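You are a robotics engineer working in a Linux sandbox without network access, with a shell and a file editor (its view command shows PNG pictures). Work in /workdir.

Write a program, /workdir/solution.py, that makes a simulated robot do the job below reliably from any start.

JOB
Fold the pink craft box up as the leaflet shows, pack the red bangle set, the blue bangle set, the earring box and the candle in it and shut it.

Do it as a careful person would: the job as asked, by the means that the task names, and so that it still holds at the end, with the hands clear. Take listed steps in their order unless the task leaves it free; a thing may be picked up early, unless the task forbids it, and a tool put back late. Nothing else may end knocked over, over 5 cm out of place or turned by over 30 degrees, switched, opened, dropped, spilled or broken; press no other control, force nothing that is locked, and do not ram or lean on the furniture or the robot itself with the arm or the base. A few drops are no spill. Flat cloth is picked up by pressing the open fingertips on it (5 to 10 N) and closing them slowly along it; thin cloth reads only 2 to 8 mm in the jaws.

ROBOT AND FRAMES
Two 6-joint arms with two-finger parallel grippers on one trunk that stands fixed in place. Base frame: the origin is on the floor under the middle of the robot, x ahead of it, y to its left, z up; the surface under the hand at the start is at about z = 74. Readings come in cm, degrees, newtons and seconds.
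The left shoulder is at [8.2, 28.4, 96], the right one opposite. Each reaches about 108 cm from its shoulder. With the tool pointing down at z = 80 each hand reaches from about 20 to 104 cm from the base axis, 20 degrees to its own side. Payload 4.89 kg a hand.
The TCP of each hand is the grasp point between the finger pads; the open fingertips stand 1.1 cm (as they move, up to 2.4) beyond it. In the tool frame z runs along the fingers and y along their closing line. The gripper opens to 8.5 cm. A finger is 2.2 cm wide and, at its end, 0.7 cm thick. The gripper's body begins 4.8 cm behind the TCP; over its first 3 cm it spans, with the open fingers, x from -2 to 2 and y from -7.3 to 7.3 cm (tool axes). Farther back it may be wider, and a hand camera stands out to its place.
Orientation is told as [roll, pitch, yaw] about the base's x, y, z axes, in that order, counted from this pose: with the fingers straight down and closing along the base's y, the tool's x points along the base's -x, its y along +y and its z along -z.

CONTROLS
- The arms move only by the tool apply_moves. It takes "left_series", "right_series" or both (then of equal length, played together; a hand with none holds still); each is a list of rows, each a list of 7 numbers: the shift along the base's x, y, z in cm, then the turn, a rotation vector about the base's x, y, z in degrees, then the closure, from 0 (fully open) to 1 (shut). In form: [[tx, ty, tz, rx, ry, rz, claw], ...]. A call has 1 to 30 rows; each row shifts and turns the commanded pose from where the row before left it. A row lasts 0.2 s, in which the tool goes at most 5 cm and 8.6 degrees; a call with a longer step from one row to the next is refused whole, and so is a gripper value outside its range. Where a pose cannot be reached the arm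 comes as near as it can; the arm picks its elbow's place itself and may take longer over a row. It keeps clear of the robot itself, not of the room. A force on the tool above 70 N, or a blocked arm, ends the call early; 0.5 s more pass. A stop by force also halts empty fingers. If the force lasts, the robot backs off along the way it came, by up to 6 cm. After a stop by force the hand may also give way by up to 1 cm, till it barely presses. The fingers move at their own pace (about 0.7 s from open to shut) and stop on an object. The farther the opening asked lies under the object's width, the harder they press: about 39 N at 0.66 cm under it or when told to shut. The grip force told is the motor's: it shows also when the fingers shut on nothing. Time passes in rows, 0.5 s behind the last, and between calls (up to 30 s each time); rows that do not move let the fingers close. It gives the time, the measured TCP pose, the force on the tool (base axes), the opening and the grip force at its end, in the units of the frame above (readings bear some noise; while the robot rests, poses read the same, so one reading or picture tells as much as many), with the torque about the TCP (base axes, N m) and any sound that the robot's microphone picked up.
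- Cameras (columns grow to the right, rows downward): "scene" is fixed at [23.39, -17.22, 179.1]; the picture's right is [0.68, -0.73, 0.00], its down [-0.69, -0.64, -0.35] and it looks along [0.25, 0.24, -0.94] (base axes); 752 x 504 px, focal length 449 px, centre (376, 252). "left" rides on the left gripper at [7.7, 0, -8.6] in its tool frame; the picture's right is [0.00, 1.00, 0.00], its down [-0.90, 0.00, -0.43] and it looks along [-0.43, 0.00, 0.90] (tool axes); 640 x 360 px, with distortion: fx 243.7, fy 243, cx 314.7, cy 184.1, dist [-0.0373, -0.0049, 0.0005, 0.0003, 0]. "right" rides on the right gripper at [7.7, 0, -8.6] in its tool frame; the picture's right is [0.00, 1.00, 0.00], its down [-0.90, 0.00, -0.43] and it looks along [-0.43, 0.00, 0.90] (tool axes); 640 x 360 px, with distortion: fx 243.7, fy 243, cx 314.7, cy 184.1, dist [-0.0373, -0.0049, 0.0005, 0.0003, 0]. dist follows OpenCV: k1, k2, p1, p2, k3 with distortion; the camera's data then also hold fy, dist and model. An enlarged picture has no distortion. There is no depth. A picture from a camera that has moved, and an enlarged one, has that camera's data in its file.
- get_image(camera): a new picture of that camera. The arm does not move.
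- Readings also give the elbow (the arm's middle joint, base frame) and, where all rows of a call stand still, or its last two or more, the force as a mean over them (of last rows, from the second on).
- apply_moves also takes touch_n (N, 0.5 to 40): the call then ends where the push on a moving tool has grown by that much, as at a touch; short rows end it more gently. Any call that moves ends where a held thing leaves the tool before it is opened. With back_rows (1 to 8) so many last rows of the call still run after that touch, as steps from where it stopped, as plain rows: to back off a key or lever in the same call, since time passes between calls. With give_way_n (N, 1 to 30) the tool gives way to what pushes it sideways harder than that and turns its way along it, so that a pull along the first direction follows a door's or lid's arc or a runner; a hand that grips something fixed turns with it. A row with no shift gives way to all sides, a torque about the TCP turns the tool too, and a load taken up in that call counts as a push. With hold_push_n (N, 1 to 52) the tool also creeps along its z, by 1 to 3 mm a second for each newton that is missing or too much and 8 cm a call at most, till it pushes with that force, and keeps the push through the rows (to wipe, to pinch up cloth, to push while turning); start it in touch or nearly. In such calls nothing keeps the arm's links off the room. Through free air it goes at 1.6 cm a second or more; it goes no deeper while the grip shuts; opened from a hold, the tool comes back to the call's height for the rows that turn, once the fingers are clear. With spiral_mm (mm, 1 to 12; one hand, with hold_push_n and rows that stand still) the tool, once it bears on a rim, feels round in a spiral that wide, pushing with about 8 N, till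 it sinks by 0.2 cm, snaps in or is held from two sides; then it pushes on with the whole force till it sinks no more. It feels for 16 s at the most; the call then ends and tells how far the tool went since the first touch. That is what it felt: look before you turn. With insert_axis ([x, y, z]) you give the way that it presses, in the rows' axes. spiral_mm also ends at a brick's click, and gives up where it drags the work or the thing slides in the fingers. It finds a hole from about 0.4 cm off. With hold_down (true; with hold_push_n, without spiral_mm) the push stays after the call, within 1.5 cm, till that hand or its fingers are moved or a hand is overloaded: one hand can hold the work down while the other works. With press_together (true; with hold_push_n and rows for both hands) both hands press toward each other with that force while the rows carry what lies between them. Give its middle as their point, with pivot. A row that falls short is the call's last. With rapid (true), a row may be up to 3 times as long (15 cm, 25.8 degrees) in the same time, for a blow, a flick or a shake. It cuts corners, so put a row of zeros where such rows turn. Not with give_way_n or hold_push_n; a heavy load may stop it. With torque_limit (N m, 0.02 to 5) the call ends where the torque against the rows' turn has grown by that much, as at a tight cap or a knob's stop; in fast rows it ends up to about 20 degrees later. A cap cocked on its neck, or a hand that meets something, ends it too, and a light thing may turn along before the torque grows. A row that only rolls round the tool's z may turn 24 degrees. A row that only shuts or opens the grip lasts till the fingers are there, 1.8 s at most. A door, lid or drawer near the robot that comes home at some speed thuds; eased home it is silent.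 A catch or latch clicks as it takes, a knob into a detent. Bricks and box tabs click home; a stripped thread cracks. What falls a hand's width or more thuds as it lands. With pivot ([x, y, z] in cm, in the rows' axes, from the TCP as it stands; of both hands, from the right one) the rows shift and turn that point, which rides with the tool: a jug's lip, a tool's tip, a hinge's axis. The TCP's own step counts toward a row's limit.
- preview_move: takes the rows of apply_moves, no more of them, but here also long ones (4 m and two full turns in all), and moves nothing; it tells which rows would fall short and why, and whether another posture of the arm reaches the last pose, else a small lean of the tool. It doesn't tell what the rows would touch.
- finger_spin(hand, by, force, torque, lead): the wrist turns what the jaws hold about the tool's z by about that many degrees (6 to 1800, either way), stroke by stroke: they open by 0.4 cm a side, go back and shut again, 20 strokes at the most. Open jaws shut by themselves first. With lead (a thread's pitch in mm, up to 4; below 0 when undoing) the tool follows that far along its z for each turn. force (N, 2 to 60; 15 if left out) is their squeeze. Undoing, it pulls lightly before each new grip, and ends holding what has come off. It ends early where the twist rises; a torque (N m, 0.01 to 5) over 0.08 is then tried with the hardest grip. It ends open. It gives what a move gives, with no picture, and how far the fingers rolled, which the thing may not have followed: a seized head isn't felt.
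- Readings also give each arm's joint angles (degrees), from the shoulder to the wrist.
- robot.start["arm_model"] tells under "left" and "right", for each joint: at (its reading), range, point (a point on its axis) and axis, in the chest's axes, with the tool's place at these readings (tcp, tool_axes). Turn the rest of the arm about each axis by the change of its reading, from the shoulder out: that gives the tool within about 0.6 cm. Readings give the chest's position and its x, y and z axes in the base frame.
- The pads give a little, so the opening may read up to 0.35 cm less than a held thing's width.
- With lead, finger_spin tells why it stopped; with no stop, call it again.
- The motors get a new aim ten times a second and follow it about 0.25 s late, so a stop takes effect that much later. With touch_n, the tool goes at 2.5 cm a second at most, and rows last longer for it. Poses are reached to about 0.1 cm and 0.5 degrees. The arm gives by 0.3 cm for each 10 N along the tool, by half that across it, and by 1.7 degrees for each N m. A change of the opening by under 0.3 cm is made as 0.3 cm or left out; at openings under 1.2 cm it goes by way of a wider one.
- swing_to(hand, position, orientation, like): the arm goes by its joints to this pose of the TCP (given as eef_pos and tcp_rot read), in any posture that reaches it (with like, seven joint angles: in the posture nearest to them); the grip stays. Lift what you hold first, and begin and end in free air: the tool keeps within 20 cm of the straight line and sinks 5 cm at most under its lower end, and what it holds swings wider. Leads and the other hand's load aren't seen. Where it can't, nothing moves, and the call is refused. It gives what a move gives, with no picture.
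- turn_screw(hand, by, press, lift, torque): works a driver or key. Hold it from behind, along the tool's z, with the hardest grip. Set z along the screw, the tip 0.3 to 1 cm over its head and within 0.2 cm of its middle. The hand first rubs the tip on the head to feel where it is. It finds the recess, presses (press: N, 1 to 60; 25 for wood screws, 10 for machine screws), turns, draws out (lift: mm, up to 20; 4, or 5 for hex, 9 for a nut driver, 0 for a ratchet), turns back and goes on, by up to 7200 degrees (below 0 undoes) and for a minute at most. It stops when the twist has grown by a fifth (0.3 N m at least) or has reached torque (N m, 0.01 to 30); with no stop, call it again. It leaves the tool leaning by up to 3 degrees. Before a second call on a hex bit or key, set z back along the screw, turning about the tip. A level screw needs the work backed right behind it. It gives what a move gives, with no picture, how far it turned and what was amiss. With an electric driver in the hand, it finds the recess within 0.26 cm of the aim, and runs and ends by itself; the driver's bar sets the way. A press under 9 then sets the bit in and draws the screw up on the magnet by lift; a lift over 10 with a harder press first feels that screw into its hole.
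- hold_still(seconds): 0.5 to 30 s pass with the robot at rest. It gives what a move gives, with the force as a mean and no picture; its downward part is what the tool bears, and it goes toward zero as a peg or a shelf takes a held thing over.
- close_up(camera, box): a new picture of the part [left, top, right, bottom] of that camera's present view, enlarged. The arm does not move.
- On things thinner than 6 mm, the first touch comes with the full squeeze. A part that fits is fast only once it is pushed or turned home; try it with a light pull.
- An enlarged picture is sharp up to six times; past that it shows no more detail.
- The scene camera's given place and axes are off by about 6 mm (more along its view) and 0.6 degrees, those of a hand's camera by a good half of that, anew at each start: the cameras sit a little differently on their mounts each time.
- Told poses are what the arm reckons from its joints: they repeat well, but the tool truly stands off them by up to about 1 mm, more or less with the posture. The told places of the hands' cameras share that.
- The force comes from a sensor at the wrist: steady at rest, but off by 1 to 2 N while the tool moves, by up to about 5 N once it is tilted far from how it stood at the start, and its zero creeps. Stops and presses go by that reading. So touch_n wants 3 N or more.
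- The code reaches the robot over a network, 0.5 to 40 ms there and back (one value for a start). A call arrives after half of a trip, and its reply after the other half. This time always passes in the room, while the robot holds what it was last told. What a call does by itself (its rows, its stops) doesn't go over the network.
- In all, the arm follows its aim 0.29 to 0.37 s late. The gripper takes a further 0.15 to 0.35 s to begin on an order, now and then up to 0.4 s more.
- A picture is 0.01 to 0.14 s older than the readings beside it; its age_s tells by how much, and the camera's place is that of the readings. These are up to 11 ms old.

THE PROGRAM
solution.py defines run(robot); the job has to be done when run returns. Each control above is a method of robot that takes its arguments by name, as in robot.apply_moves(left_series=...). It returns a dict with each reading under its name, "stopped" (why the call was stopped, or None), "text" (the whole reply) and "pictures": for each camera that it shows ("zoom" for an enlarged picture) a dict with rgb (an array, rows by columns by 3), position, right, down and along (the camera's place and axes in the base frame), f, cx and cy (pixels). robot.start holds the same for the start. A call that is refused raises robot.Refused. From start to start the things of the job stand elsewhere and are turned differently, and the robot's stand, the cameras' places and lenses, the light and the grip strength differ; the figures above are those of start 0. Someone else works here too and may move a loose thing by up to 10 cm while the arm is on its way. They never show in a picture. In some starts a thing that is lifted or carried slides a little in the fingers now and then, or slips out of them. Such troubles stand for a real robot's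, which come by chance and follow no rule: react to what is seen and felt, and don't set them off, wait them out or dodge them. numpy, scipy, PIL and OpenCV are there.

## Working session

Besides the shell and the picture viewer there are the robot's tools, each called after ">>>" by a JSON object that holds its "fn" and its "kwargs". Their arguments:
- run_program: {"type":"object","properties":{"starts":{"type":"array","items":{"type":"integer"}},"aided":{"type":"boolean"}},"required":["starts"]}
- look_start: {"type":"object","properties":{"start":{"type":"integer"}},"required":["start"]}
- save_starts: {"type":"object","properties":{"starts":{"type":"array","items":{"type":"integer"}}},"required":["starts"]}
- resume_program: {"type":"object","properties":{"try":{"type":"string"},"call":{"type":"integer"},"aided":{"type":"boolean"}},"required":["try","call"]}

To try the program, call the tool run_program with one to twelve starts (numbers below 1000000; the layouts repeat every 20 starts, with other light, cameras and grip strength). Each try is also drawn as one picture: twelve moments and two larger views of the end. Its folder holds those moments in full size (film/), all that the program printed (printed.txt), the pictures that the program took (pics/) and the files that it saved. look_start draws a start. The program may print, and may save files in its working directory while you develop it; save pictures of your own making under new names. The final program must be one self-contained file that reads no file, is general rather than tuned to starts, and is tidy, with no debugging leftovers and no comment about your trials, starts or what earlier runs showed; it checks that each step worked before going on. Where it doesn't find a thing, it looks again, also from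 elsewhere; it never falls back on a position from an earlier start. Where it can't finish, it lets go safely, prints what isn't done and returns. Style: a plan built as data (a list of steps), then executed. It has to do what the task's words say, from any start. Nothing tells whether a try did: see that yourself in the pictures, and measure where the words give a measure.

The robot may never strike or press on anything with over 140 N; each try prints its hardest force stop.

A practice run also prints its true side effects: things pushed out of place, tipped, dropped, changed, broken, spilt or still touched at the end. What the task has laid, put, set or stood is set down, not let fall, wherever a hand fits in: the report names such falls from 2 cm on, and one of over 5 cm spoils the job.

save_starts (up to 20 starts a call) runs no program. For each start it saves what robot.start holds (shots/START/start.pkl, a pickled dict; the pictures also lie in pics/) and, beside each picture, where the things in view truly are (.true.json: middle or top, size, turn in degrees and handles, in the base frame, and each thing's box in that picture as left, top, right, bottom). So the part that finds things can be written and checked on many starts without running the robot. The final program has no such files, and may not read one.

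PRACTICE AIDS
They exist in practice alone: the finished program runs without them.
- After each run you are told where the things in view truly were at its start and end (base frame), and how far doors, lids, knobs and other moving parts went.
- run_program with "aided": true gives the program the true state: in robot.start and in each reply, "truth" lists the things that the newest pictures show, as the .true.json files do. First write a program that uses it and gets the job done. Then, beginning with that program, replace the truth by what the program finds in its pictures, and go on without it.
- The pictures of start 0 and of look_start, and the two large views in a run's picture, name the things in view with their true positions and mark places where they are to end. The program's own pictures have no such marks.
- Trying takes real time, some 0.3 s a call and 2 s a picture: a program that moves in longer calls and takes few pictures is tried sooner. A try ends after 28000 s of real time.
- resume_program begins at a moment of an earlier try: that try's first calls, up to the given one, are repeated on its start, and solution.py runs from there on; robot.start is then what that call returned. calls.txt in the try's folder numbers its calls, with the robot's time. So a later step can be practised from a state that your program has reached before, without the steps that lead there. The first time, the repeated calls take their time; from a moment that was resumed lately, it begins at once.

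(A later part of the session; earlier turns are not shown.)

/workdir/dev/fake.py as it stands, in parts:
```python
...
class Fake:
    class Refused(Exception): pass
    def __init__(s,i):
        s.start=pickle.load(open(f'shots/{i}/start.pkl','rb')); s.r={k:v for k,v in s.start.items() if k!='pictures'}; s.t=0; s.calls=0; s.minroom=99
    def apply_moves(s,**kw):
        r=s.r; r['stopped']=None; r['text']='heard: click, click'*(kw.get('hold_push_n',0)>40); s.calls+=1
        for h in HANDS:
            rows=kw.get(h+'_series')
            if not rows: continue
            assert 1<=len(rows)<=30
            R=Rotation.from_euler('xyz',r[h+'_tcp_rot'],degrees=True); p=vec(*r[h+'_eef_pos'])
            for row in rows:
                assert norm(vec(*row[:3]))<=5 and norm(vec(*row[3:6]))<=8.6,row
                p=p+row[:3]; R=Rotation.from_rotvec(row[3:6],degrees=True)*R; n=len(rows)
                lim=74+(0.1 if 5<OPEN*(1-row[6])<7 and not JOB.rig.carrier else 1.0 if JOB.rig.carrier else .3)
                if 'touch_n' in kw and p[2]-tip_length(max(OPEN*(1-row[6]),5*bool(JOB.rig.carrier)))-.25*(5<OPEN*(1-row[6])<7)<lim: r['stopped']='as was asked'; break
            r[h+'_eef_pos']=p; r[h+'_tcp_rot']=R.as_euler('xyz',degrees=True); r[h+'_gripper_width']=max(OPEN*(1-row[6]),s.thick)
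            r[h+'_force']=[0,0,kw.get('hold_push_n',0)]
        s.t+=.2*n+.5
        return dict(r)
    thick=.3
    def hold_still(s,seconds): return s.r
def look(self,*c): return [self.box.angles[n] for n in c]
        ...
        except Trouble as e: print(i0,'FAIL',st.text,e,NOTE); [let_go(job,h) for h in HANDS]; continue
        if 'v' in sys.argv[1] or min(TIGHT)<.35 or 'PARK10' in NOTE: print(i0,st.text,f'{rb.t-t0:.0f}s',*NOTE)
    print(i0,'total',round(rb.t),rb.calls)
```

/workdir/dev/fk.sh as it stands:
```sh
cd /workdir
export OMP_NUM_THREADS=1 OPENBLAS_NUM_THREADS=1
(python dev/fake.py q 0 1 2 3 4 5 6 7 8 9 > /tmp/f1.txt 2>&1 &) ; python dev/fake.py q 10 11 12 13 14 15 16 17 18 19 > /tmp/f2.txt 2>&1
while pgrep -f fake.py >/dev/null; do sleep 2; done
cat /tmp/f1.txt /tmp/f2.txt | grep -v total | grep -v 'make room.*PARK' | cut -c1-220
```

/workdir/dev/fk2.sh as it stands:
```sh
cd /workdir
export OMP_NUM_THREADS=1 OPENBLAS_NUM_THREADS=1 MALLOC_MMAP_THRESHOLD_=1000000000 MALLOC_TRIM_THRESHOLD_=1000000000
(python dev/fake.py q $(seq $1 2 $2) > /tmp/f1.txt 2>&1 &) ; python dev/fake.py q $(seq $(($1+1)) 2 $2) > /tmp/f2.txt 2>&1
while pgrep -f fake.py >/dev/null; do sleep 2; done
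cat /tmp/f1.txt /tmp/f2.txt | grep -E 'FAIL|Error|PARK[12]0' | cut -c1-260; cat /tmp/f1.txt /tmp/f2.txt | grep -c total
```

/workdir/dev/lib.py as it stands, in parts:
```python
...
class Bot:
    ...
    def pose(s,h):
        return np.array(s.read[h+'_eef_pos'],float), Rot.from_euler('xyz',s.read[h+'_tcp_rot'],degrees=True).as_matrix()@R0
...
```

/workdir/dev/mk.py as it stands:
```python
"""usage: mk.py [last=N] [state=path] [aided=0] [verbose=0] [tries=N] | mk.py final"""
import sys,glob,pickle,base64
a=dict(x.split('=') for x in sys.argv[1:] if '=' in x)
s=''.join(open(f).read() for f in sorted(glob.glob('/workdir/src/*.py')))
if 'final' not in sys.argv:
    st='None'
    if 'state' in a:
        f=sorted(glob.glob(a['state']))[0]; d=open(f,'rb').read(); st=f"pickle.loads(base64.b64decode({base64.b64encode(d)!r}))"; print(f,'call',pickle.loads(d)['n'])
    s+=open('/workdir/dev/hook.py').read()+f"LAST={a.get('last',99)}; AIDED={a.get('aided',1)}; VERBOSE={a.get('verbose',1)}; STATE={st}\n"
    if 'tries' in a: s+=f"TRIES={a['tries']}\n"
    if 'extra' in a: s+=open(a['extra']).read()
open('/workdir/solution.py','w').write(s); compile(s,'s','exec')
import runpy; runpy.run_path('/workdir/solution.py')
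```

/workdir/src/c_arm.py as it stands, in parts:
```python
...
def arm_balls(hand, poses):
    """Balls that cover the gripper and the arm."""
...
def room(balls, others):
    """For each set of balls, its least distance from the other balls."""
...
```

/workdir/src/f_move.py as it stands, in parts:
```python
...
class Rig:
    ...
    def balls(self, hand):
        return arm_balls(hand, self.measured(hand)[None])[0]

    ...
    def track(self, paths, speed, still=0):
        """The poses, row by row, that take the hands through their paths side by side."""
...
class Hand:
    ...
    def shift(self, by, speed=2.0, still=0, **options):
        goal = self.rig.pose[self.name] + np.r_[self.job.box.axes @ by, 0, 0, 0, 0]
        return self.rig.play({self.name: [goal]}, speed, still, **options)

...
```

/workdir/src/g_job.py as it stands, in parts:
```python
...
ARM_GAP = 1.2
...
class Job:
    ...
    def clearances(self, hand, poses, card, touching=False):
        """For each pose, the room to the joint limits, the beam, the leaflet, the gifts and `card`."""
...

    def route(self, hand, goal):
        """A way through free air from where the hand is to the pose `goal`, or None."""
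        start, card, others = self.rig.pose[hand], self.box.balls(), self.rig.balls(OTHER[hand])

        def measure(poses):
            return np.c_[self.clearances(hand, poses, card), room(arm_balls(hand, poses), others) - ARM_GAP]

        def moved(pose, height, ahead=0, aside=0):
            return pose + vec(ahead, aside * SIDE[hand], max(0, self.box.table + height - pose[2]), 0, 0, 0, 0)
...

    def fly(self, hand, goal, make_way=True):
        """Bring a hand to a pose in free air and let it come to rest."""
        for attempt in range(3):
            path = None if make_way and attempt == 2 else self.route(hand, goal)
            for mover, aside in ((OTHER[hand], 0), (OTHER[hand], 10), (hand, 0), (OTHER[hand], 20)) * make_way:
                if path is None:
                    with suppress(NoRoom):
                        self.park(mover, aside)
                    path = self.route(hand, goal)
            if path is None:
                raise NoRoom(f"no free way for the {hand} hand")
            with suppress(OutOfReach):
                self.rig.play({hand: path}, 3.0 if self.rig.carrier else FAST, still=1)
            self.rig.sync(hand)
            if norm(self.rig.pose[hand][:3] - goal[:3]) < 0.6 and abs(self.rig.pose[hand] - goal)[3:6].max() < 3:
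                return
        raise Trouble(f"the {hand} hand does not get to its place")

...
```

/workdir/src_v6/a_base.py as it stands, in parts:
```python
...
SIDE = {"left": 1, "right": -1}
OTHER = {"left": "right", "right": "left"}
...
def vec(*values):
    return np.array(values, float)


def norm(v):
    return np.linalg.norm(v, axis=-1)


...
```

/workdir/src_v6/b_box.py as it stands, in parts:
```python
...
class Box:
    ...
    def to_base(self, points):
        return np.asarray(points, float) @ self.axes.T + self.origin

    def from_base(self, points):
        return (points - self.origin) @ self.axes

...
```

```bash
cd /workdir && cat src/h_fold.py
```

```text
# ----------------------------------------------------------------------------- folding
# One hand pins the card to the table. The other pries a panel up by its cut edge with the
# rubber of one finger, then folds it over with shut fingers. A crease springs back by about
# half, so each is folded far beyond the angle it is to keep.

ALONG_V, ALONG_U = (0, 180), (90, -90)
HOVER = 6.5
FRONT_CREASE, BACK_CREASE = vec(-7.17, 0, CARD / 2), vec(7.17, 0, CARD / 2)
ROLL_CREASE, INNER_LENGTH = vec(-12, 0, CARD / 2), 4.65
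FRONT_WALL_AT, LID_LENGTH = -6.85, 13.29


def pin_options(spots, leans=(20, 30), bearings=steps(0, 315, 45)):
    """Shut fingers over any of the spots, leaning towards any of the bearings."""
    paths, costs = [], []
    for (rank, spot), lean, towards in product(enumerate(spots), leans, bearings):
        low = way((*spot, CARD + 0.35 + 1.2 * sin(lean)), lean * vec(cos(towards), sin(towards)))
        paths.append([raised(low, HOVER - 1), low])
        costs.append(0.4 * rank + lean / 30 + abs(sin(2 * towards)) / 3)
    return options(paths, ALONG_V + ALONG_U, costs)


def pin(hand, push, give=1.5):
    """Hold the card down at the hand's chosen spot, where it may give by so much."""
    hand.go(hand.path[:2], 1.2)
    lowest = hand.tip()[2] - give
    for _ in range(3):
        hand.shift(0 * Z, still=5, hold_push_n=push, hold_down=True, insert_axis=[0, 0, -1])
        if hand.force()[2] > 0.75 * push or hand.tip()[2] < lowest:
            break
    if hand.force()[2] < 0.5 * push or hand.tip()[2] < lowest:
        raise Trouble("the card is not held down")


def pry_way(hinge, out, radius, angle):
    return way(arc(hinge, out, radius, angle), 4.5 * out, 6, 3 * out)


def pry_ways(hinge, out, length, top):
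    low = pry_way(hinge * (1, 1, 0), out, length + 0.8, 0)
    return [raised(low, HOVER), low] + [pry_way(hinge, out, length, a) for a in steps(0, top, 30)]


def pry(hand, hinge, out, length, top):
    """Press the outer finger on the panel's edge and swing it up by `top`, unless it is up already."""
    hover, low = pry_ways(hinge, out, length, top)[:2]
    hand.go([hover, raised(low, 0.6)])
    free = hand.force()
    hand.go([raised(low, -0.5)], 0.15, touch_n=3)
    felt = hand.tip(3 * out)[2]
    if felt > CARD:
        raise Trouble("the finger does not get down beside the card")
    hinge, radius = vec(*hinge[:2], felt - 0.03), length - 0.5
    if felt < -0.13:  # the table ends under the finger
        hinge[2] = -0.03
        hand.go([raised(low, 0.2), pry_way(hinge + 0.1 * Z, out, length + 0.2, 0)], 0.4)
    for _ in range(4):
        hand.go([pry_way(hinge, out, radius, 0)], 0.4, still=1)
        push = (hand.force() - free) @ out
        if push > 11:
            break
        radius -= (13 - push) / 20
    else:
        hand.go([low, hover], 1.0)
        return
    crept = (hand.tip(3 * out) - hinge) @ out - length
    hand.job.nudge_box(crept * out)
    hand.go([pry_way(hinge, out, radius - crept, a) for a in steps(5, top, 5)]
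            + [pry_way(hinge, out, length + 1.2, top - 10)], 0.6)


def fold_ways(hinge, out, length, top, lean):
    """Shut fingers come under a pried panel and fold it to `top`. Returns the ways there and back."""
    there = [arc(hinge, out, length + 1.5, 0) + 3.5 * Z, arc(hinge, out, length + 0.6, 0) + 0.35 * Z]
    for angle in steps(15, top, 7.5):
        point = arc(hinge, out, length, angle, 0.15) - 1.1 * min(1, angle / 30) * Z
        there.append(point if angle < 90 else arc(hinge, out, length - 1.1, angle, 0.15))
    back = [arc(hinge, out, length - 1.1, angle, 0.15) for angle in steps(top, top / 2, 12)]
    back += [arc(hinge, out, length - 1.1, top / 2, 1.5) + height * Z for height in (0, 5)]
    return [[way(np.maximum(point, (-99, -99, 0.4)), lean * out, 0, -0.7 * out) for point in points]
            for points in (there, back)]


def clear_spot(job, hinges, out, length):
    """Of these points on a crease, the first at whose edge the gifts leave room for a finger.

    Where they leave none, the box is slid away from them if it has a side to be taken by.
    """
    def rooms():
        poses = job.box.poses([pry_ways(hinge, out, length, 0)[1] for hinge in hinges])
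        poses[:, 5] += 90 * abs(out[0])
        return np.minimum(room(hand_balls(poses), job.gift_balls()), 1.0)

    if rooms().max() < 0.2 and job.box.angles["right side"] > 60:
        move_box(job, (rooms().max() - 1.5) * out, job.box.angles["floor"])
    return hinges[rooms().argmax()]


def crease(job, name, top, rests, shifts, pins, push):
    """Fold a flat panel so that it rests within the angles `rests`."""
    panel = PANELS[name]
    out, across = panel.out, abs(np.cross(panel.out, Z))
    hinge = clear_spot(job, [panel.hinge + shift * across for shift in shifts], out, panel.length)
    spots = [(hinge - depth * out)[:2] for depth in pins]
    folds = [fold_ways(hinge, out, panel.length, top, lean) for lean in (15, 8)]
    paths = [pry_ways(hinge, out, panel.length, 60) + there[::2] + back[-2:] for there, back in folds]
    worker, holder = job.take_places(options(paths, ALONG_U if out[0] else ALONG_V, (0, 0.5)), pin_options(spots),
                                     states=[{name: 90}, {name: 135}, {name: top}])
    there, back = folds[worker.choice % len(folds)]
    pin(holder, push)
    if job.box.angles[name] < 40:
        pry(worker, hinge, out, panel.length, 60)
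        job.box.angles[name] = 28.0
    worker.go(there[:1], still=2)
    worker.go(there[1:], 0.8, still=3)
    worker.go(back, 1.5)
    job.box.angles[name] = top * 0.54
    holder.rise(HOVER + 2)
    angle = job.look(name)[0]
    if not rests[0] <= angle <= rests[1]:
        raise Trouble(f"the {name} rests at {angle:.0f} degrees")


def fold_side(job, side):
    crease(job, side + " side", 145, (62, 100), (0, 2, -2, 3.5, -3.5), (11, 9.5, 12.5), 32)


def fold_wing(job, side):
    lay_lid_down(job)
    crease(job, side + " wing", 175, (86, 110), (1.2, 0, 2.4, 3.4, -0.6), (10.7, 9.2, 12), 38)


def fold_flap(job):
    lay_lid_down(job)
    crease(job, "flap", 112, (42, 75), (0, 2, -2), (11.4, 9.5, 15), 34)


def ear_ways(end, side, wall, top, lean):
    """Shut fingers swing an ear in; `end` is -1 at the front and 1 at the back."""
    up, inward = vec(0, side * cos(wall), sin(wall)), vec(0, -side * sin(wall), cos(wall))
    hinge = vec(end * 6.85, side * 8.15, CARD / 2) + 1.3 * up

    def at(angle, away=0.0):
        along, behind = cos(angle) * end * U + sin(angle) * inward, sin(angle) * end * U - cos(angle) * inward
        thickness = 1.1 * abs(sin(angle)) + 0.75 * abs(cos(angle))
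        return way(hinge + 4.3 * along + (0.15 + thickness + away) * behind, lean * side * V)

    beside = at(-8, 1 + 3 * sin(90 - wall - lean))
    back = [at(angle) for angle in steps(top, 70, 15)]
    return ([raised(beside, 6), beside] + [at(angle) for angle in steps(0, top, 10)] + 4 * [at(top)]
            + back + [raised(back[-1], 5.5)])


def fold_ears(job, side):
    """Fold a side's ears in; that drags the side outwards, so it is pushed upright again."""
    s, wall = SIDE[side], side + " side"
    ears = {f"{side} front ear": (-1, 160), f"{side} back ear": (1, 168)}
    upright = [way((0, s * v, z), 15 * s * V) for v, z in ((12, 8), (12, 3.2), (8.85, 3.2), (11.5, 3.2), (11.5, 8))]
    leans = (90 - job.box.angles[wall]) * vec(1, 0.5, 0)
    paths = [[w for end, top in ears.values() for w in ear_ways(end, s, job.box.angles[wall], top, lean)[::4]]
             + upright[:3] for lean in leans]
    worker, holder = job.take_places(options(paths, ALONG_V, (0, 0.7, 1.4)), pin_options([(0, -s * 3), (0, -s * 4.5)]),
                                     states=[dict.fromkeys(ears, angle) for angle in (90, 130)])
    pin(holder, 34)
    for name, (end, top) in ears.items():
        if job.box.angles[name] < 76:
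            ways = ear_ways(end, s, job.box.angles[wall], top, leans[worker.choice % len(leans)])
            worker.go(ways[:1], 3)
            worker.go(ways[1:], 1.5)
            job.box.angles[name] = top * 0.51
    worker.go(upright[:2], 3)
    worker.go(upright[2:], 1.0)
    holder.rise(HOVER + 2)
    if min(job.look(*ears)) < 72 or job.box.angles[wall] < 60:
        raise Trouble(f"the {side} ears do not stand square")


def move_box(job, by=0 * U, tip=0.0):
    """Take the box by a side wall, slide it and rock it till its floor stands at `tip`."""
    first = job.box.angles["floor"]

    def on_wall(side, share):
        out, wall, floor = SIDE[side] * V, job.box.angles[side + " side"], first + (tip - first) * share
        point = arc(PANELS[side + " side"].hinge - BACK_CREASE, out, 2.5, wall) @ turn(floor * V).T
        return way(point + BACK_CREASE + share * by, (90 - wall) * out + (floor - (first + tip) / 2) * U, 2.6)

    paths = [[drawn_back(on_wall(side, 0), 5.5), on_wall(side, 0), raised(on_wall(side, 1), abs(tip - first) / 7)]
             for side in HANDS]
    hand, = job.take_places(options(paths, ALONG_V))
    side = HANDS[hand.choice % len(HANDS)]
    hand.go(hand.path[:2])
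    if hand.grip(0) < 0.12:
        raise Trouble("the side is not between the fingers")
    hand.go([np.r_[on_wall(side, share)[:6], 0] for share in steps(0, 1, 0.125)], 0.8, still=1)
    hand.grip(2.6)
    hand.go([drawn_back(on_wall(side, 1), 5.5)])
    job.nudge_box(by)
    job.box.angles["floor"] = tip
    job.look(*(["floor"] if job.box.angles["back wall"] > 20 else []))
    if abs(job.box.angles["floor"] - tip) > 10:
        raise Trouble("the box does not rest as it should")


def free_front(job, ways):
    """Slide the box back where the robot's beam or shoulders leave no room for these ways of a hand."""
    def free(distance):
        poses = job.box.poses(vec(*ways) + distance * np.eye(7)[0])
        return min(job.clearances("left", poses, NOTHING)[:, 1].min(),
                   *(posture(hand, poses)["from_base"].min() - 1 for hand in HANDS))

    if free(0) < 0.3:
        move_box(job, next((distance for distance in steps(0.5, 12, 0.5) if free(distance) > 1), 12) * U)


def free_front_edge(job):
    free_front(job, [pry_way(ROLL_CREASE + v * V, -U, INNER_LENGTH + 1.2, 0) + 90 * np.eye(7)[5] for v in (2, -2)])


def free_back(job):
    """Draw the box forward, so that the hands have room between its flap and the leaflet."""
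    def missing():
        flat = job.box.but({"floor": job.box.angles["back wall"]})
        reach = (flat.place(EDGE_POINTS)[:, :2] @ job.fence[:, :2].T).max(0)
        return 4 - ((job.fence[:, 2] - reach) / (job.fence[:, :2] @ job.box.axes[:2, 0])).min()

    if missing() > 1.2:
        move_box(job, -min(missing(), 12) * U, job.box.angles["floor"])
    if missing() > 1.2:
        raise Trouble("the box did not slide forward")


def front_pins():
    return pin_options([(3, 0), (4.5, 0), (3, 2), (3, -2), (6, 0)], (22, 30, 38), steps(-90, 90, 30))


def raise_front(job):
    """Pry the inner wall up, take it and raise the front wall with it."""
    free_front_edge(job)
    hinge = clear_spot(job, [ROLL_CREASE + shift * V for shift in (0, 1.4, -1.4)], -U, INNER_LENGTH)
    aside = hinge[1] * V
    taking = [way(vec(-17.6, hinge[1], z), -4.5 * U, 6, -3 * U) for z in (3.5, 0.45)]
    for angle in steps(15, 87, 6):
        gap = np.interp(angle, (40, 87), (6, 1.6))
        point = arc(hinge, -U, INNER_LENGTH, angle, 0.15) - np.interp(angle, (55, 87), (1.6, 2.1)) * Z
        lean = np.interp(angle, (60, 87), (-4.5, 0))
        taking.append(way(np.maximum(point, (-99, -99, 0.45)), lean * U, gap, -gap / 2 * U))
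    taking.append(np.r_[way(vec(-12.1, 0, 2.7) + aside)[:6], 1.6])
    carrying = []
    for angle in steps(0, 90, 6):
        inner, link = np.interp(angle, (60, 90), (90, 110)), np.interp(angle, (0, 60, 90), (65, 92, 115))
        crest = arc(arc(FRONT_CREASE + aside, -U, 4.55, angle), -U, 0.63, link)
        carrying.append(way(arc(crest, -U, 2.1, inner), (inner - 90) * U))
    works = options([pry_ways(hinge, -U, INNER_LENGTH, 60) + taking[::4] + carrying[::3]
                     + [raised(carrying[9], 5)]], ALONG_U)
    worker, holder = job.take_places(works, front_pins())
    pin(holder, 34)
    pry(worker, hinge, -U, INNER_LENGTH, 78)
    worker.go(taking, 1.5)
    if worker.grip(0) < 0.12:
        raise Trouble("the inner wall is not between the fingers")
    worker.go(carrying + carrying[:7:-2])
    worker.grip(3.8)
    worker.rise(5)
    job.box.angles.update({"front wall": 42.0, "wall top": 8.0, "inner wall": 26.0})
    holder.rise(HOVER + 2)
    if job.look("front wall")[0] < 28:
        raise Trouble("the front wall does not stand up")


def rolling_ways(v, slant, rim):
    """The far finger pushes the inner wall over and down while the near one backs the front wall.

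    Returns the ways for rolling, closing in, squeezing and rocking, at `v` and leaning that way by
    `slant`; `rim` is where the inner wall's edge stands. Rocking eases tabs that bind on the floor.
    """
    before = min(rim[0] - 1.2, -12)
    keys = vec((before, 11, -15, 5.2), (before, np.clip(rim[2] - 1.2, 4.5, 6.7), -20, 5.2),
               (-11, 6.7, -24, 5.2), (-8, 6.8, -32, 5.2), (-4.2, 6.7, -32, 5.2),
               (-3.7, 6, -28, 4), (-3.6, 5.2, -22, 3.9), (-3.7, 4, -12, 3.8))
    rolling = [way((u, v, z), (lean, slant), gap, (gap + PAD) / 2 * U) for u, z, lean, gap in keys]
    closing = [way((-7.32 - 2.6 * max(sin(lean), 0), v, z), (lean, slant), gap, -gap / 2 * U)
               for z, lean, gap in ((2.6, -8, 3.2), (2, -4, 2.4), (2.1, 3, 2.3), (2.1, 8, 2.2))]
    keys = vec((-7.03, 2.1, 8), (FRONT_WALL_AT, 2, 0), (-6.7, 2.8, -16), (-6.9, 2.5, 10), (FRONT_WALL_AT, 2.3, 0))
    pinching = [np.r_[way((u, v, z), (lean, slant))[:6], 0.3] for u, z, lean in keys]
    return rolling, closing, pinching[:2], pinching[2:]


def squeeze_wall(worker, squeezing, rocking):
    worker.go(squeezing[:1], 0.3, still=5)
    worker.go(np.linspace(*squeezing, 5), still=2)
    for _ in range(6):
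        if 1.2 < worker.gap() < 2.6:
            worker.go(rocking, 0.2, still=2)
    if worker.gap() > 1.5:
        raise Trouble("the inner wall does not come down")
    worker.job.nudge_box((worker.tip()[0] - FRONT_WALL_AT) * U)


def press_tabs(job, worker, presser, squeezing):
    """The pinch keeps the tabs over their slots and drags them down while the presser bears on the wall.

    Once they have clicked, the pinch lets go and a last press seats the wall.
    """
    for _ in range(4):
        with suppress(Trouble):
            pin(presser, 46)
            for _ in range(4):
                if not job.rig.clicked():
                    worker.shift(-0.4 * Z, 0.2, still=2)
        if job.rig.clicked():
            worker.grip(1.5)
            with suppress(Trouble):
                pin(presser, 46)
            return
        presser.rise(3)
        worker.grip(1.5)
        worker.go([np.r_[squeezing[:6], 1.5], squeezing], still=5)
    raise Trouble("the tabs do not click home")


def inner_rim(job):
    """Where the inner wall's cut edge stands."""
    axes, shift = job.box.frames()["inner wall"]
    return job.box.from_base(axes @ vec(-16.7, 0, 0) + shift)


def roll_inner_wall(job):
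    """Roll the inner wall down over the front ears and press till its tabs click into their slots.

    The second hand first holds the sides upright by the back ears, then presses on the wall.
    """
    places = vec((3, 10), (-3, -10), (4, 0), (-4, 0))
    works = options([np.vstack(rolling_ways(*place, inner_rim(job))[:3]) for place in places], ALONG_U, (0, 0, 1, 1))
    leans = vec(8, 13, 18)
    holds = options([[way((6.9, 0, z), lean * U, OPEN) for z in (9.5, 4.7)] for lean in leans], ALONG_V, leans / 12)
    slants = [(s * v, lean * vec(cos(towards), s * sin(towards)), lean / 25 + cos(towards))
              for s, v, lean, towards in product((1, -1), (4.5, 6), (18, 25, 32), (90, 60, 30))]
    presses = options([[way((-6.75, v, z), lean) for z in (8, 5.8)] for v, lean, _ in slants],
                      ALONG_U + ALONG_V, [cost for _, _, cost in slants])
    try:
        worker, helper = job.take_places(works, holds, later=presses, both_touch=True)
    except NoRoom:
        move_box(job, 2.5 * U)
        worker, helper = job.take_places(works, holds, later=presses, both_touch=True)
    rolling, closing, squeezing, rocking = rolling_ways(*places[worker.choice % len(places)], inner_rim(job))
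    pin(helper, 18, give=3)
    if inner_rim(job)[2] > 2:
        worker.go(rolling[:2])
        worker.go(rolling[2:5], 1.0, still=1)
        worker.go(rolling[5:], 0.35)
    else:
        worker.go([raised(closing[0], 8), raised(closing[0], 3)])
    job.box.angles.update({"front wall": 90.0, "wall top": 70.0, "inner wall": 110.0})
    worker.go(closing, 0.3, still=2)
    try:
        squeeze_wall(worker, squeezing, rocking)
        helper.rise(HOVER + 1)
        helper = job.join(helper.name, presses)
        press_tabs(job, worker, helper, squeezing[1])
    except Trouble:
        worker.go((rolling + closing)[::-1], 0.8)
        job.box.angles.update({"front wall": 42.0, "wall top": 50.0, "inner wall": 45.0})
        raise
    helper.rise(7)
    worker.grip(2.5)
    worker.rise(8)


def lock_front(job):
    if not job.rig.clicked():
        roll_inner_wall(job)
    square = dict.fromkeys(["front wall", "wall top", "inner wall", *carried_by("left side")[:2],
                            *carried_by("right side")[:2]], 90.0)
    job.box.angles.update(square)
    if job.look("front wall")[0] < 80:
        job.rig.heard = ""
        raise Trouble("the front wall does not stay locked")
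    job.locked = square


def lid_frame(back, lid):
    """The lid's crease, the way the lid points and its outer normal."""
    along, normal = arc(0, U, 1, back + lid), arc(0, U, 0, back + lid, 1)
    return arc(BACK_CREASE, U, 4.49, back), along, normal


def fold_back(job):
    """With the lid held down, roll the box onto its back wall. It springs half back and stays tipped."""
    def at(floor, away=0.0):
        lean = np.interp(floor, (0, 90), (-5, -15))
        return way(arc(BACK_CREASE, -U, 14.49 + away, floor, -2.15), lean * U, 6, -3 * U)

    free_back(job)
    first = job.box.angles["floor"]
    rolling = [at(floor, -0.55) for floor in steps(first, 92, 4)]
    returning = [at(floor, np.interp(floor, (40, 55, 90), (2, -0.2, -0.4))) for floor in steps(88, 40, 4)]
    returning.append(raised(returning[-1], 3))
    works = options([[raised(at(first, 1), 5), at(first, 1)] + rolling[::3] + returning[::4] + returning[-1:]], ALONG_U)
    worker, holder = job.take_places(works, pin_options([(19, 0), (21, 0), (17, 0)], (20, 30, 38)),
                                     states=[{"floor": a, "back wall": a} for a in (45, 90)])
    pin(holder, 36)
    worker.go([raised(at(first, 1), 5), at(first, 1)])
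    worker.go(rolling[:1], 0.3, still=1)
    worker.go(rolling[1:], 1.0, still=3)
    worker.go(returning, 1.5)
    job.box.angles.update({"floor": 42.0, "back wall": 42.0})
    holder.rise(HOVER + 2)
    job.look("floor")
    if job.box.angles["back wall"] < 32:
        raise Trouble("the back wall does not stay up")


def lay_lid_down(job):
    free_back(job)
    if job.box.angles["back wall"] - job.box.angles["floor"] > 12:
        move_box(job, tip=job.box.angles["back wall"])


def set_upright(job):
    if job.box.angles["floor"] > 10:
        move_box(job)
    job.locked["floor"] = 0.0


def pushing_way(back, lid, reach, lean, away=0.0):
    """The back of the shut fingers on the lid, `reach` from its crease; on its far edge while it slopes."""
    crease_at, along, normal = lid_frame(back, lid)
    point = crease_at + reach * along + (0.15 + away) * normal
    if back + lid < 85:
        point = crease_at + LID_LENGTH * along + (0.55 + away) * U - 2.3 * vec(sin(lean), 0, cos(lean))
    return way(point, lean * U, 0, -0.7 * U)


def pushing_ways(*keys):
    return [pushing_way(*key) for a, b in zip(keys, keys[1:]) for key in np.linspace(a, b, 7)[1:]]


def stopping_way(u, z):
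    return way((u, 0, z), -20 * U, OPEN, 1.1 * U)


def tucking_way(lid, flap):
    crease_at, along, _ = lid_frame(90, lid)
    return stopping_way(*arc(crease_at + LID_LENGTH * along, U, 2, 90 + lid + flap, 0.15)[::2])


def shut_lid(job):
    """One hand swings the lid over, pushing low down so that the back wall stands before the wings go in.

    The other hand stops the box and tucks the flap in.
    """
    first, upright = (min(job.box.angles["back wall"], 36), 0, 11, 15), (72, 22, 10.5, 30)
    behind = pushing_way(*first, 1.5)
    raising = [raised(behind, 7), behind] + pushing_ways(first, upright)
    swinging = pushing_ways(upright, (78, 18, 2.2, 32), (88, 40, 2.2, 28), (88, 55, 3.5, 28), (88, 70, 5.5, 28))
    closing = pushing_ways((88, 82.5, 5.5, 19.5), (88, 88, 5.5, 15), (88, 94, 5.5, 12))
    stopping = [stopping_way(-8.5, 9), stopping_way(-8.3, 3.6), stopping_way(-7.45, 3.6)]
    free_front(job, stopping + [stopping_way(-9.6, 4.6)])
    pusher, stopper = job.take_places(options([raising + swinging[::3] + closing[5::6]], ALONG_U),
                                      options([stopping + [tucking_way(70, 102)]], [0]), both_touch=True, card=NOTHING)
    stopper.go(stopping, 1.5)
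    job.box.angles["lid"] = 35.0
    try:
        pusher.go(raising, 1.5)
        if pusher.go(swinging, 0.5, touch_n=32):
            raise Trouble("the wings catch on the box")
        stopper.go([stopping_way(-9.6, 4.6), stopping_way(-9.4, 8.4)]
                   + [tucking_way(67, flap) for flap in (65, 80, 90, 102)], 0.6)
        lids = (70, 73, 76, 78.5)
        job.rig.play({stopper.name: stopper.poses([tucking_way(lid, 102) for lid in lids]),
                      pusher.name: pusher.poses([pushing_way(88, lid + 4, 5.5, 98 - lid) for lid in lids])}, 0.4)
        stopper.go([stopping_way(-9, 5.6)] + stopping[1:], 0.6)
        pusher.go(closing, 0.3, still=2)
        job.box.angles.update({"back wall": 88.0, "lid": 93.0, "flap": 87.0})
    finally:
        pusher.go([pushing_way(88, 70, 5.5, 20), pushing_way(80, 35, 9, 25)] + raising[:0:-2] + raising[:1], 2.5)
    stopper.shift(-1.2 * U)
    stopper.rise(10)
    job.look("lid")
    if job.box.angles["back wall"] + job.box.angles["lid"] < 176:
        raise Trouble("the lid does not stay shut")
```

```bash
cd /workdir && cp -r src src_v7 && python - <<'E'
s=open('dev/fake.py').read()
s=s.replace("                lim=74+","                if JOB.rig.carrier==h: s.high=max(s.high,p[2]-74)\n                lim=74+")
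s=s.replace("    thick=.3\n","    thick=.3; high=0\n")
s=s.replace("        if 'v' in sys.argv[1] or","        if rb.high>9: print(i0,'HIGH',st.text,round(rb.high,1),*NOTE)\n        rb.high=0\n        if 'v' in sys.argv[1] or")
open('dev/fake.py','w').write(s)
E
sed -i "s/FAIL|Error|PARK\[12\]0/FAIL|HIGH|Error|PARK[12]0/" dev/fk2.sh; time bash dev/fk.sh | grep -E 'HIGH|FAIL'
```

```text
0 HIGH pack the red bangle set 15.0 l [22.2 18.3  0.   0.   0. ] cl [9.  9.  1.7 8.  4. ] ap 99.0 0.5s l [-2.6  3.2  0.   0.   0. ] cl [9.  9.  9.  9.  1.9] ap 99.0 0.0s PARK0
4 HIGH pack the earring box 15.0 l [ 22.6  20.8   0.    0.  -12. ] cl [9.  9.  1.2 9.  6.2] ap 99.0 0.1s l [3.9 3.5 0.  0.  0. ] cl [9.  9.  9.  4.7 2. ] ap 99.0 0.0s PARK0
5 HIGH pack the earring box 15.0 l [ 21.8  20.2   0.    0.  -38. ] cl [9.  9.  0.5 9.  6.2] ap 99.0 0.1s l [3.9 3.5 0.  0.  0. ] cl [9.  9.  9.  4.6 2. ] ap 99.0 0.0s PARK0
9 HIGH pack the earring box 15.0 l [  26.    16.9    0.     0.  -121. ] cl [9.  9.  1.4 9.  4.4] ap 99.0 0.1s l [3.9 3.5 0.  0.  0. ] cl [9.  9.  9.  4.6 2. ] ap 99.0 0.0s PARK0
10 HIGH pack the earring box 10.0 l [ 17.5  20.3   0.    0.  -71. ] cl [9.  9.  0.8 9.  6.2] ap 99.0 0.1s l [3.9 3.5 0.  0.  0. ] cl [9.  9.  9.  4.6 2. ] ap 99.0 0.0s PARK0
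11 HIGH pack the earring box 15.0 l [21.  20.9  0.   0.  50. ] cl [9.  9.  2.9 9.  4.2] ap 99.0 0.1s l [3.9 3.5 0.  0.  0. ] cl [9.  9.  9.  4.6 2. ] ap 99.0 0.0s PARK0
12 HIGH pack the earring box 15.0 l [ 25.6  21.4   0.    0.  -47. ] cl [9.  9.  0.5 9.  8.3] ap 99.0 0.1s l [3.9 3.5 0.  0.  0. ] cl [9.  9.  9.  4.6 2. ] ap 99.0 0.0s PARK0
13 HIGH pack the blue bangle set 15.0 r [ 18.5 -20.    0.    0.    0. ] cl [9.  9.  1.6 9.  4.9] ap 99.0 0.4s r [ 3.3 -3.2  0.   0.   0. ] cl [9.  9.  9.  5.7 2.3] ap 99.0 0.0s PARK0
14 HIGH pack the red bangle set 10.0 l [-17.3   4.7   0.    0.    0. ] cl [1.6 7.4 9.  9.  7.9] ap 99.0 0.5s l [-2.6  3.2  0.   0.   0. ] cl [9.  9.  9.  9.  1.9] ap 99.0 0.0s
14 HIGH pack the blue bangle set 15.0 r [ 31.2 -20.1   0.    0.    0. ] cl [9.  9.  1.7 9.  9. ] ap 99.0 0.4s r [ 3.3 -3.2  0.   0.   0. ] cl [9.  9.  9.  5.8 2.3] ap 99.0 0.0s PARK0
16 HIGH pack the blue bangle set 15.0 r [ 27.8 -18.2   0.    0.    0. ] cl [9.  9.  1.7 9.  7.4] ap 99.0 0.7s r [ 3.3 -3.2  0.   0.   0. ] cl [9.  9.  9.  5.8 2.3] ap 99.0 0.0s PARK0
18 HIGH pack the blue bangle set 15.0 r [ 26.4 -22.    0.    0.    0. ] cl [9.  9.  1.7 9.  9. ] ap 99.0 0.5s r [ 3.3 -3.2  0.   0.   0. ] cl [9.  9.  9.  5.8 2.3] ap 99.0 0.0s PARK0
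real	2m35.910s
user	1m5.254s
sys	1m25.570s
```

```bash
cd /workdir && python - <<'E'
exec(open('dev/ed.py').read())
p='src/g_job.py'
s=open(p).read()
a=s.index('    def route(self, hand, goal):'); b=s.index('    def fly(self')
new='''    def detours(self, hand, start, goal):
        """Paths from one pose to another, the plainest first, each with whether it is a last resort.

        A gift is carried low, so it goes round the open lid rather than over it.
        """
        def moved(pose, height, ahead=0, aside=0):
            return pose + vec(ahead, aside * SIDE[hand], max(0, self.box.table + height - pose[2]), 0, 0, 0, 0)

        loaded = self.rig.carrier == hand
        yield [goal], False
        if loaded:
            (u, _, _), (_, v, z) = sorted(self.box.from_base(vec(start[:3], goal[:3])), key=lambda end: abs(end[1]))
            for wider, end in product((0, 4), (goal, start)):
                yield [np.r_[self.box.to_base((u, v + wider * np.sign(v), z)), end[3:]], goal], False
        shifts = sorted(product((0, 10, 15, 24, 33), (0, 14, -10), (0, 8, 18, 30)),
                        key=lambda d: (abs(d[1]), d[0] * (9 if loaded else 1) + 1.5 * d[2]))
        for height, *shift in shifts[1:]:
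            path = [moved(start, height), moved(start, height, *shift),
                    moved(goal, height, *shift), moved(goal, height), goal]
            path = [p for p, after in zip(path, path[1:]) if (p != after).any() and (p != start).any()]
            yield path + [goal], shift[0] != 0

    def route(self, hand, goal):
        """A way through free air from where the hand is to the pose `goal`, or None."""
        start, card, others = self.rig.pose[hand], self.box.balls(), self.rig.balls(OTHER[hand])

        def measure(poses):
            return np.c_[self.clearances(hand, poses, card), room(arm_balls(hand, poses), others) - ARM_GAP]

        first, last = measure(vec(start, goal))
        if last[5] < 0:
            return None
        wanted = np.minimum(np.minimum(first, last) - 0.4, (1, 0.5, 2, 2, 0.7 if self.rig.carrier else 1.8, 1.5))
        wanted[3:5] = np.maximum(wanted[3:5], 0.5)
        best = -0.8, None
        for path, last_resort in self.detours(hand, start, goal):
            if last_resort and best[1]:
                break
            poses = self.rig.track({hand: path}, 2.5)[hand]
            rooms = measure(poses)
            for end in (start, goal):
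                rooms[norm(np.delete(poses - end, 2, 1)) < 0.5, 3:5] = np.inf
            margin = (rooms - wanted).min()
            if rooms[:, 5].min() < min(first[5], 0) - 0.1:
                continue
            if margin >= 0:
                return path
            best = max(best, (margin, path), key=lambda b: b[0])
        return best[1]

'''
open(p,'w').write(s[:a]+new+s[b:])
E
time bash dev/fk.sh | grep -E 'HIGH|FAIL|Error'
```

```text
real	3m27.799s
user	1m13.220s
sys	2m5.400s
```

```bash
cd /workdir && python dev/mk.py final && awk 'length>120' solution.py; python -m pyflakes solution.py 2>&1 | head; wc -l solution.py; grep -n "truth\|open(" solution.py; cat src/d_see.py
```

```text
python3.13: No module named pyflakes
1809 solution.py
# ----------------------------------------------------------------------------- seeing

class View:
    """A picture with its camera, and the robot's parts that may hide things in it."""

    def __init__(self, camera, picture, mount, balls):
        self.camera, self.balls = camera, balls
        self.rgb = np.asarray(picture["rgb"], np.float32)
        self.told_eye = vec(*picture["position"])
        self.told_axes = np.array([picture[k] for k in ("right", "down", "along")], float).T
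        self.focal = vec(picture["f"], picture.get("fy", picture["f"]))
        self.centre = vec(picture["cx"], picture["cy"])
        self.dist = picture.get("dist", [0] * 5)
        self.size = vec(*self.rgb.shape[1::-1])
        self.set_mount(mount)
        self.set_grey(self.commonest_colour(cv2.resize(self.rgb, (96, 64), interpolation=cv2.INTER_AREA)))

    def set_mount(self, mount):
        """`mount`: the camera's true shift and turn from its told place, in its own axes."""
        self.eye = self.told_eye + self.told_axes @ mount[:3]
        self.axes = self.told_axes @ turn(mount[3:])

    @staticmethod
    def commonest_colour(colours):
        colours = colours.reshape(-1, 3) + 1
        lit = colours[(colours.max(1) < 250) & (colours[:, 1] > 70)]
        tints = np.log(lit[:, ::2] / lit[:, 1:2]) if len(lit) > 20 else np.zeros((1, 2))
        tint = tints[np.argsort(tints[:, 0])[len(tints) // 4]]
        for width in (0.12, 0.08, 0.05, 0.04):
            tint = np.median(tints[norm(tints - tint) <= max(width, norm(tints - tint).min())], 0)
        return np.exp([tint[0], 0, tint[1]])

    def set_grey(self, grey):
        """Take out the colour cast and work out how pink each pixel is (table 0, card 1)."""
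        self.colour = self.rgb / grey.astype(np.float32)
        red, green, blue = cv2.split(self.colour)
        self.tint = red - green + np.minimum(blue - green, 0)
        self.pink = np.clip(cv2.GaussianBlur(self.tint / (red + green + 30), (0, 0), 0.7) / 0.15, 0, 1)

    def balance_on_table(self, box):
        around = box.to_base(vec(*product(steps(-12, 26, 1), (-15, -14, 14, 15), [0])))
        pixels = self.project(around)
        good = self.shows(around, pixels) & np.isinf(box.cast(self.eye, around - self.eye)[0])
        if good.sum() > 30:
            self.set_grey(self.commonest_colour(self.sample(cv2.blur(self.rgb, (5, 5)), pixels[good])))

    def bend(self, flat):
        k1, k2, p1, p2, k3 = self.dist
        x, y = flat[..., 0], flat[..., 1]
        r2 = np.minimum(x * x + y * y, 3.0)
        gain = 1 + r2 * (k1 + r2 * (k2 + r2 * k3))
        return np.stack([x * gain + 2 * p1 * x * y + p2 * (r2 + 2 * x * x),
                         y * gain + 2 * p2 * x * y + p1 * (r2 + 2 * y * y)], -1)

    def project(self, points):
        local = (points - self.eye) @ self.axes
        return self.centre + self.focal * self.bend(local[..., :2] / np.maximum(local[..., 2:], 1e-2))

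    def rays(self, pixels):
        bent = flat = (pixels - self.centre) / self.focal
        for _ in range(6):
            flat = flat + bent - self.bend(flat)
        return unit(np.c_[flat, np.ones(len(flat))] @ self.axes.T)

    def within(self, pixels, border=3):
        return ((pixels > border) & (pixels < self.size - border - 1)).all(-1)

    def shows(self, points, pixels):
        """Which points are in the picture and not behind the robot."""
        rays, balls = points - self.eye, self.balls[:, :3] - self.eye
        along = unit(rays) @ balls.T
        hidden = ((balls ** 2).sum(1) - along ** 2 < self.balls[:, 3] ** 2) & (along > 0)
        hidden &= (along < norm(rays)[:, None] + 1) & (norm(balls) > self.balls[:, 3] + 2)
        return self.within(pixels) & ~hidden.any(1)

    @staticmethod
    def sample(image, pixels):
        flat = np.clip(pixels, -9, 9999).reshape(-1, 2).astype(np.float32)
        padded = np.resize(flat, (len(flat) // 1000 + 1, 1000, 2))
        values = cv2.remap(image, padded, None, cv2.INTER_LINEAR, borderMode=cv2.BORDER_REPLICATE)
        return values.reshape(-1, *image.shape[2:])[:len(flat)].reshape(pixels.shape[:-1] + image.shape[2:])


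def search(box, views, reach, swing):
    """The best place for the box within `reach` and `swing` of where it is thought to be."""
    faces = box.from_base(box.place(FACE_POINTS))
    rim = box.from_base(box.place({n: p[:, :3] + 1.6 * p[:, 3:] for n, p in EDGE_POINTS.items()}))
    probes = []
    for view in views:
        bare = rim[np.isinf(box.cast(view.eye, box.to_base(rim) - view.eye)[0])]
        inside, outside = faces[::len(faces) // 70], bare[::max(1, len(bare) // 70)]
        weights = np.r_[np.full(len(inside), 1 / len(inside)), np.full(len(outside), -1 / max(1, len(outside)))]
        probes.append((view, cv2.GaussianBlur(view.pink, (0, 0), 2), np.vstack([inside, outside]), weights))
    for step, turn_step in ((2.0, 6.0), (0.7, 2.0), (0.3, 0.8)):
        shifts = vec(*product(steps(-reach, reach, step), steps(-reach, reach, step), [0]))
        turns = steps(-swing, swing, turn_step)
        scores = np.zeros((len(turns), len(shifts)))
        for (view, pink, points, weights), (k, angle) in product(probes, enumerate(turns)):
            pixels = view.project(box.but(shift=(0, 0, angle, 0)).to_base(points) + shifts[:, None])
            scores[k] += (view.sample(pink, pixels) * view.within(pixels)) @ weights
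        k, j = np.unravel_index(scores.argmax(), scores.shape)
        box = box.but(shift=(*shifts[j, :2], turns[k], 0))
        reach, swing = 1.4 * step, 1.5 * turn_step
    return box


def match_edges(box, view, span):
    """Pair the box's pink outlines with those in the picture, within `span` pixels.

    Returns the points' numbers, the outlines' normals in the picture, the pixels found,
    and how many points should have been found.
    """
    points = box.place(EDGE_POINTS)
    pixels = view.project(points)
    index = np.flatnonzero(view.shows(points, pixels))
    pixels = pixels[index]
    ahead = view.project(box.place({n: p[:, :3] + 0.05 * np.cross(Z, p[:, 3:]) for n, p in EDGE_POINTS.items()})[index])
    normals = unit((ahead - pixels + 1e-9)[:, ::-1] * (1, -1))
    probes = pixels[:, None] + vec(-2.5, -0.4, 0.4, 2.5)[:, None] * normals[:, None]
    pink = box.cast(view.eye, view.rays(probes.reshape(-1, 2)))[1].reshape(-1, 4)
    keep = (pink[:, 0] == pink[:, 1]) & (pink[:, 1] != pink[:, 2]) & (pink[:, 2] == pink[:, 3])
    index, pixels, normals = index[keep], pixels[keep], normals[keep] * np.where(pink[keep, :1], 1, -1)
    if not len(index):
        return index, normals, pixels, 0
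    offsets = np.arange(-span, span + 0.1, 0.5)
    profile = view.sample(view.pink, pixels[:, None] + offsets[:, None] * normals[:, None])
    falls = (profile[:, :-1] >= 0.6) & (profile[:, 1:] < 0.6)
    shift = offsets[np.where(falls, abs(offsets[:-1]), 99).argmin(1)]
    window = np.arange(-2.5, 2.6, 0.5)
    for _ in range(2):
        tint = view.sample(view.tint, pixels[:, None] + (shift[:, None] + window)[..., None] * normals[:, None])
        high, low = tint[:, :2].mean(1), tint[:, -2:].mean(1)
        level = (tint - low[:, None]) / np.maximum(high - low, 1)[:, None]
        shift = shift + np.clip(0.5 * level.sum(1) - 2.75, -1.5, 1.5)
    found = falls.any(1) & (high - low > np.maximum(5, 0.35 * high))
    return index[found], normals[found], (pixels + shift[:, None] * normals)[found], len(index)


def fit_box(box, views, loose=(), mounts=None, spans=(12, 6, 3, 3)):
    """Fit the box's place and the creases `loose` to the outlines in the views.

    With `mounts`, the cameras' mounts are fitted too, and the table's height a little. Returns the box
    and, for each view, the share and number of its outline points that agree.
    """
    cameras = list(mounts or ())
    slack = np.r_[0.7, 0.7, 2.0, 0.02 if mounts else 1e-4, [8.0] * len(loose), [0.4] * 6 * len(cameras)]
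    state = np.zeros(len(slack))

    def apply(values):
        for view in views if mounts else ():
            view.set_mount(values[4 + len(loose):].reshape(-1, 6)[cameras.index(view.camera)])
        return box.but({n: box.angles[n] + d for n, d in zip(loose, values[4:])}, values[:4])

    def errors(values):
        points = apply(values).place(EDGE_POINTS)
        return [((view.project(points[index]) - found) * normals).sum(1)
                for view, (index, normals, found, _) in zip(views, matches)]

    for span in spans:
        matches = [match_edges(apply(state), view, span) for view in views]
        start, error = state, np.concatenate(errors(state))
        slopes = np.stack([(np.concatenate(errors(state + 0.01 * e)) - error) / 0.01 for e in np.eye(len(state))], 1)
        for scale in np.geomspace(span, span / 5, 6):
            weights = 0.3 / (1 + ((error + slopes @ (state - start)) / scale) ** 2) ** 2
            system = slopes.T @ (weights[:, None] * slopes) + np.diag(slack ** -2.0)
            state = start - np.linalg.solve(system, slopes.T @ (weights * error) + start / slack ** 2)
    agree = np.array([(abs(e) < 1.3).sum() for e in errors(state)])
    for camera, mount in zip(cameras, state[4 + len(loose):].reshape(-1, 6)):
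        mounts[camera] = mount
    return apply(state), agree / np.maximum([m[3] for m in matches], 1), agree


def foldings(name):
    """The ways in which a crease may stand, with the creases next to it that move along."""
    if name == "front wall":
        curls = ((0, 0), (8, 27), (30, 10), (20, 50), (50, 45), (30, 72), (72, 62), (50, 90), (90, 90))
        return [{name: a, "wall top": top, "inner wall": inner}
                for a, (top, inner) in product((0, 15, 30, 42, 55, 72, 90), curls) if a > 50 or top + inner < 110]
    if name == "lid":
        return [{"back wall": back, name: a} for back, a in product(steps(30, 90, 12), steps(0, 90, 10))]
    if name == "floor":
        return [{name: a * tipped, "back wall": a} for a, tipped in product(steps(0, 56, 8), (0, 1))]
    return [{name: a} for a in steps(0, 120, 4)]


def scan_crease(box, views, name):
    """The folding of a crease that explains the pictures best."""
    ways = foldings(name)
    moving = carried_by(next(iter(ways[0])))
    ways.append({})
    trials = [box.but(folding) for folding in ways]
    swept = np.vstack([t.place({n: p[:len(p) * (n in moving)] for n, p in EDGE_POINTS.items()}) for t in trials])
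    scores = np.zeros(len(trials))
    for view in views:
        seen = view.project(swept)
        seen = seen[view.shows(swept, seen)]
        if len(seen) < 20:
            continue
        mask = np.zeros(view.pink.shape, np.uint8)
        cv2.fillConvexPoly(mask, cv2.convexHull(seen.astype(np.int32)), 1)
        pixels = np.argwhere(mask)[:, ::-1]
        pixels = pixels[np.random.default_rng(0).permutation(len(pixels))[:5000]].astype(float)
        rays = view.rays(pixels)
        clear = view.shows(view.eye + rays * norm(swept.mean(0) - view.eye), pixels)
        rays, evidence = rays[clear], view.sample(view.pink, pixels[clear]) - 0.6
        depth, pink = box.cast(view.eye, rays, [n for n in PANELS if n not in moving])
        for k, trial in enumerate(trials):
            near, its_pink = trial.cast(view.eye, rays, moving)
            scores[k] += evidence @ np.where(near < depth, its_pink, pink)
    return ways[scores.argmax()] if scores.any() else {}
```

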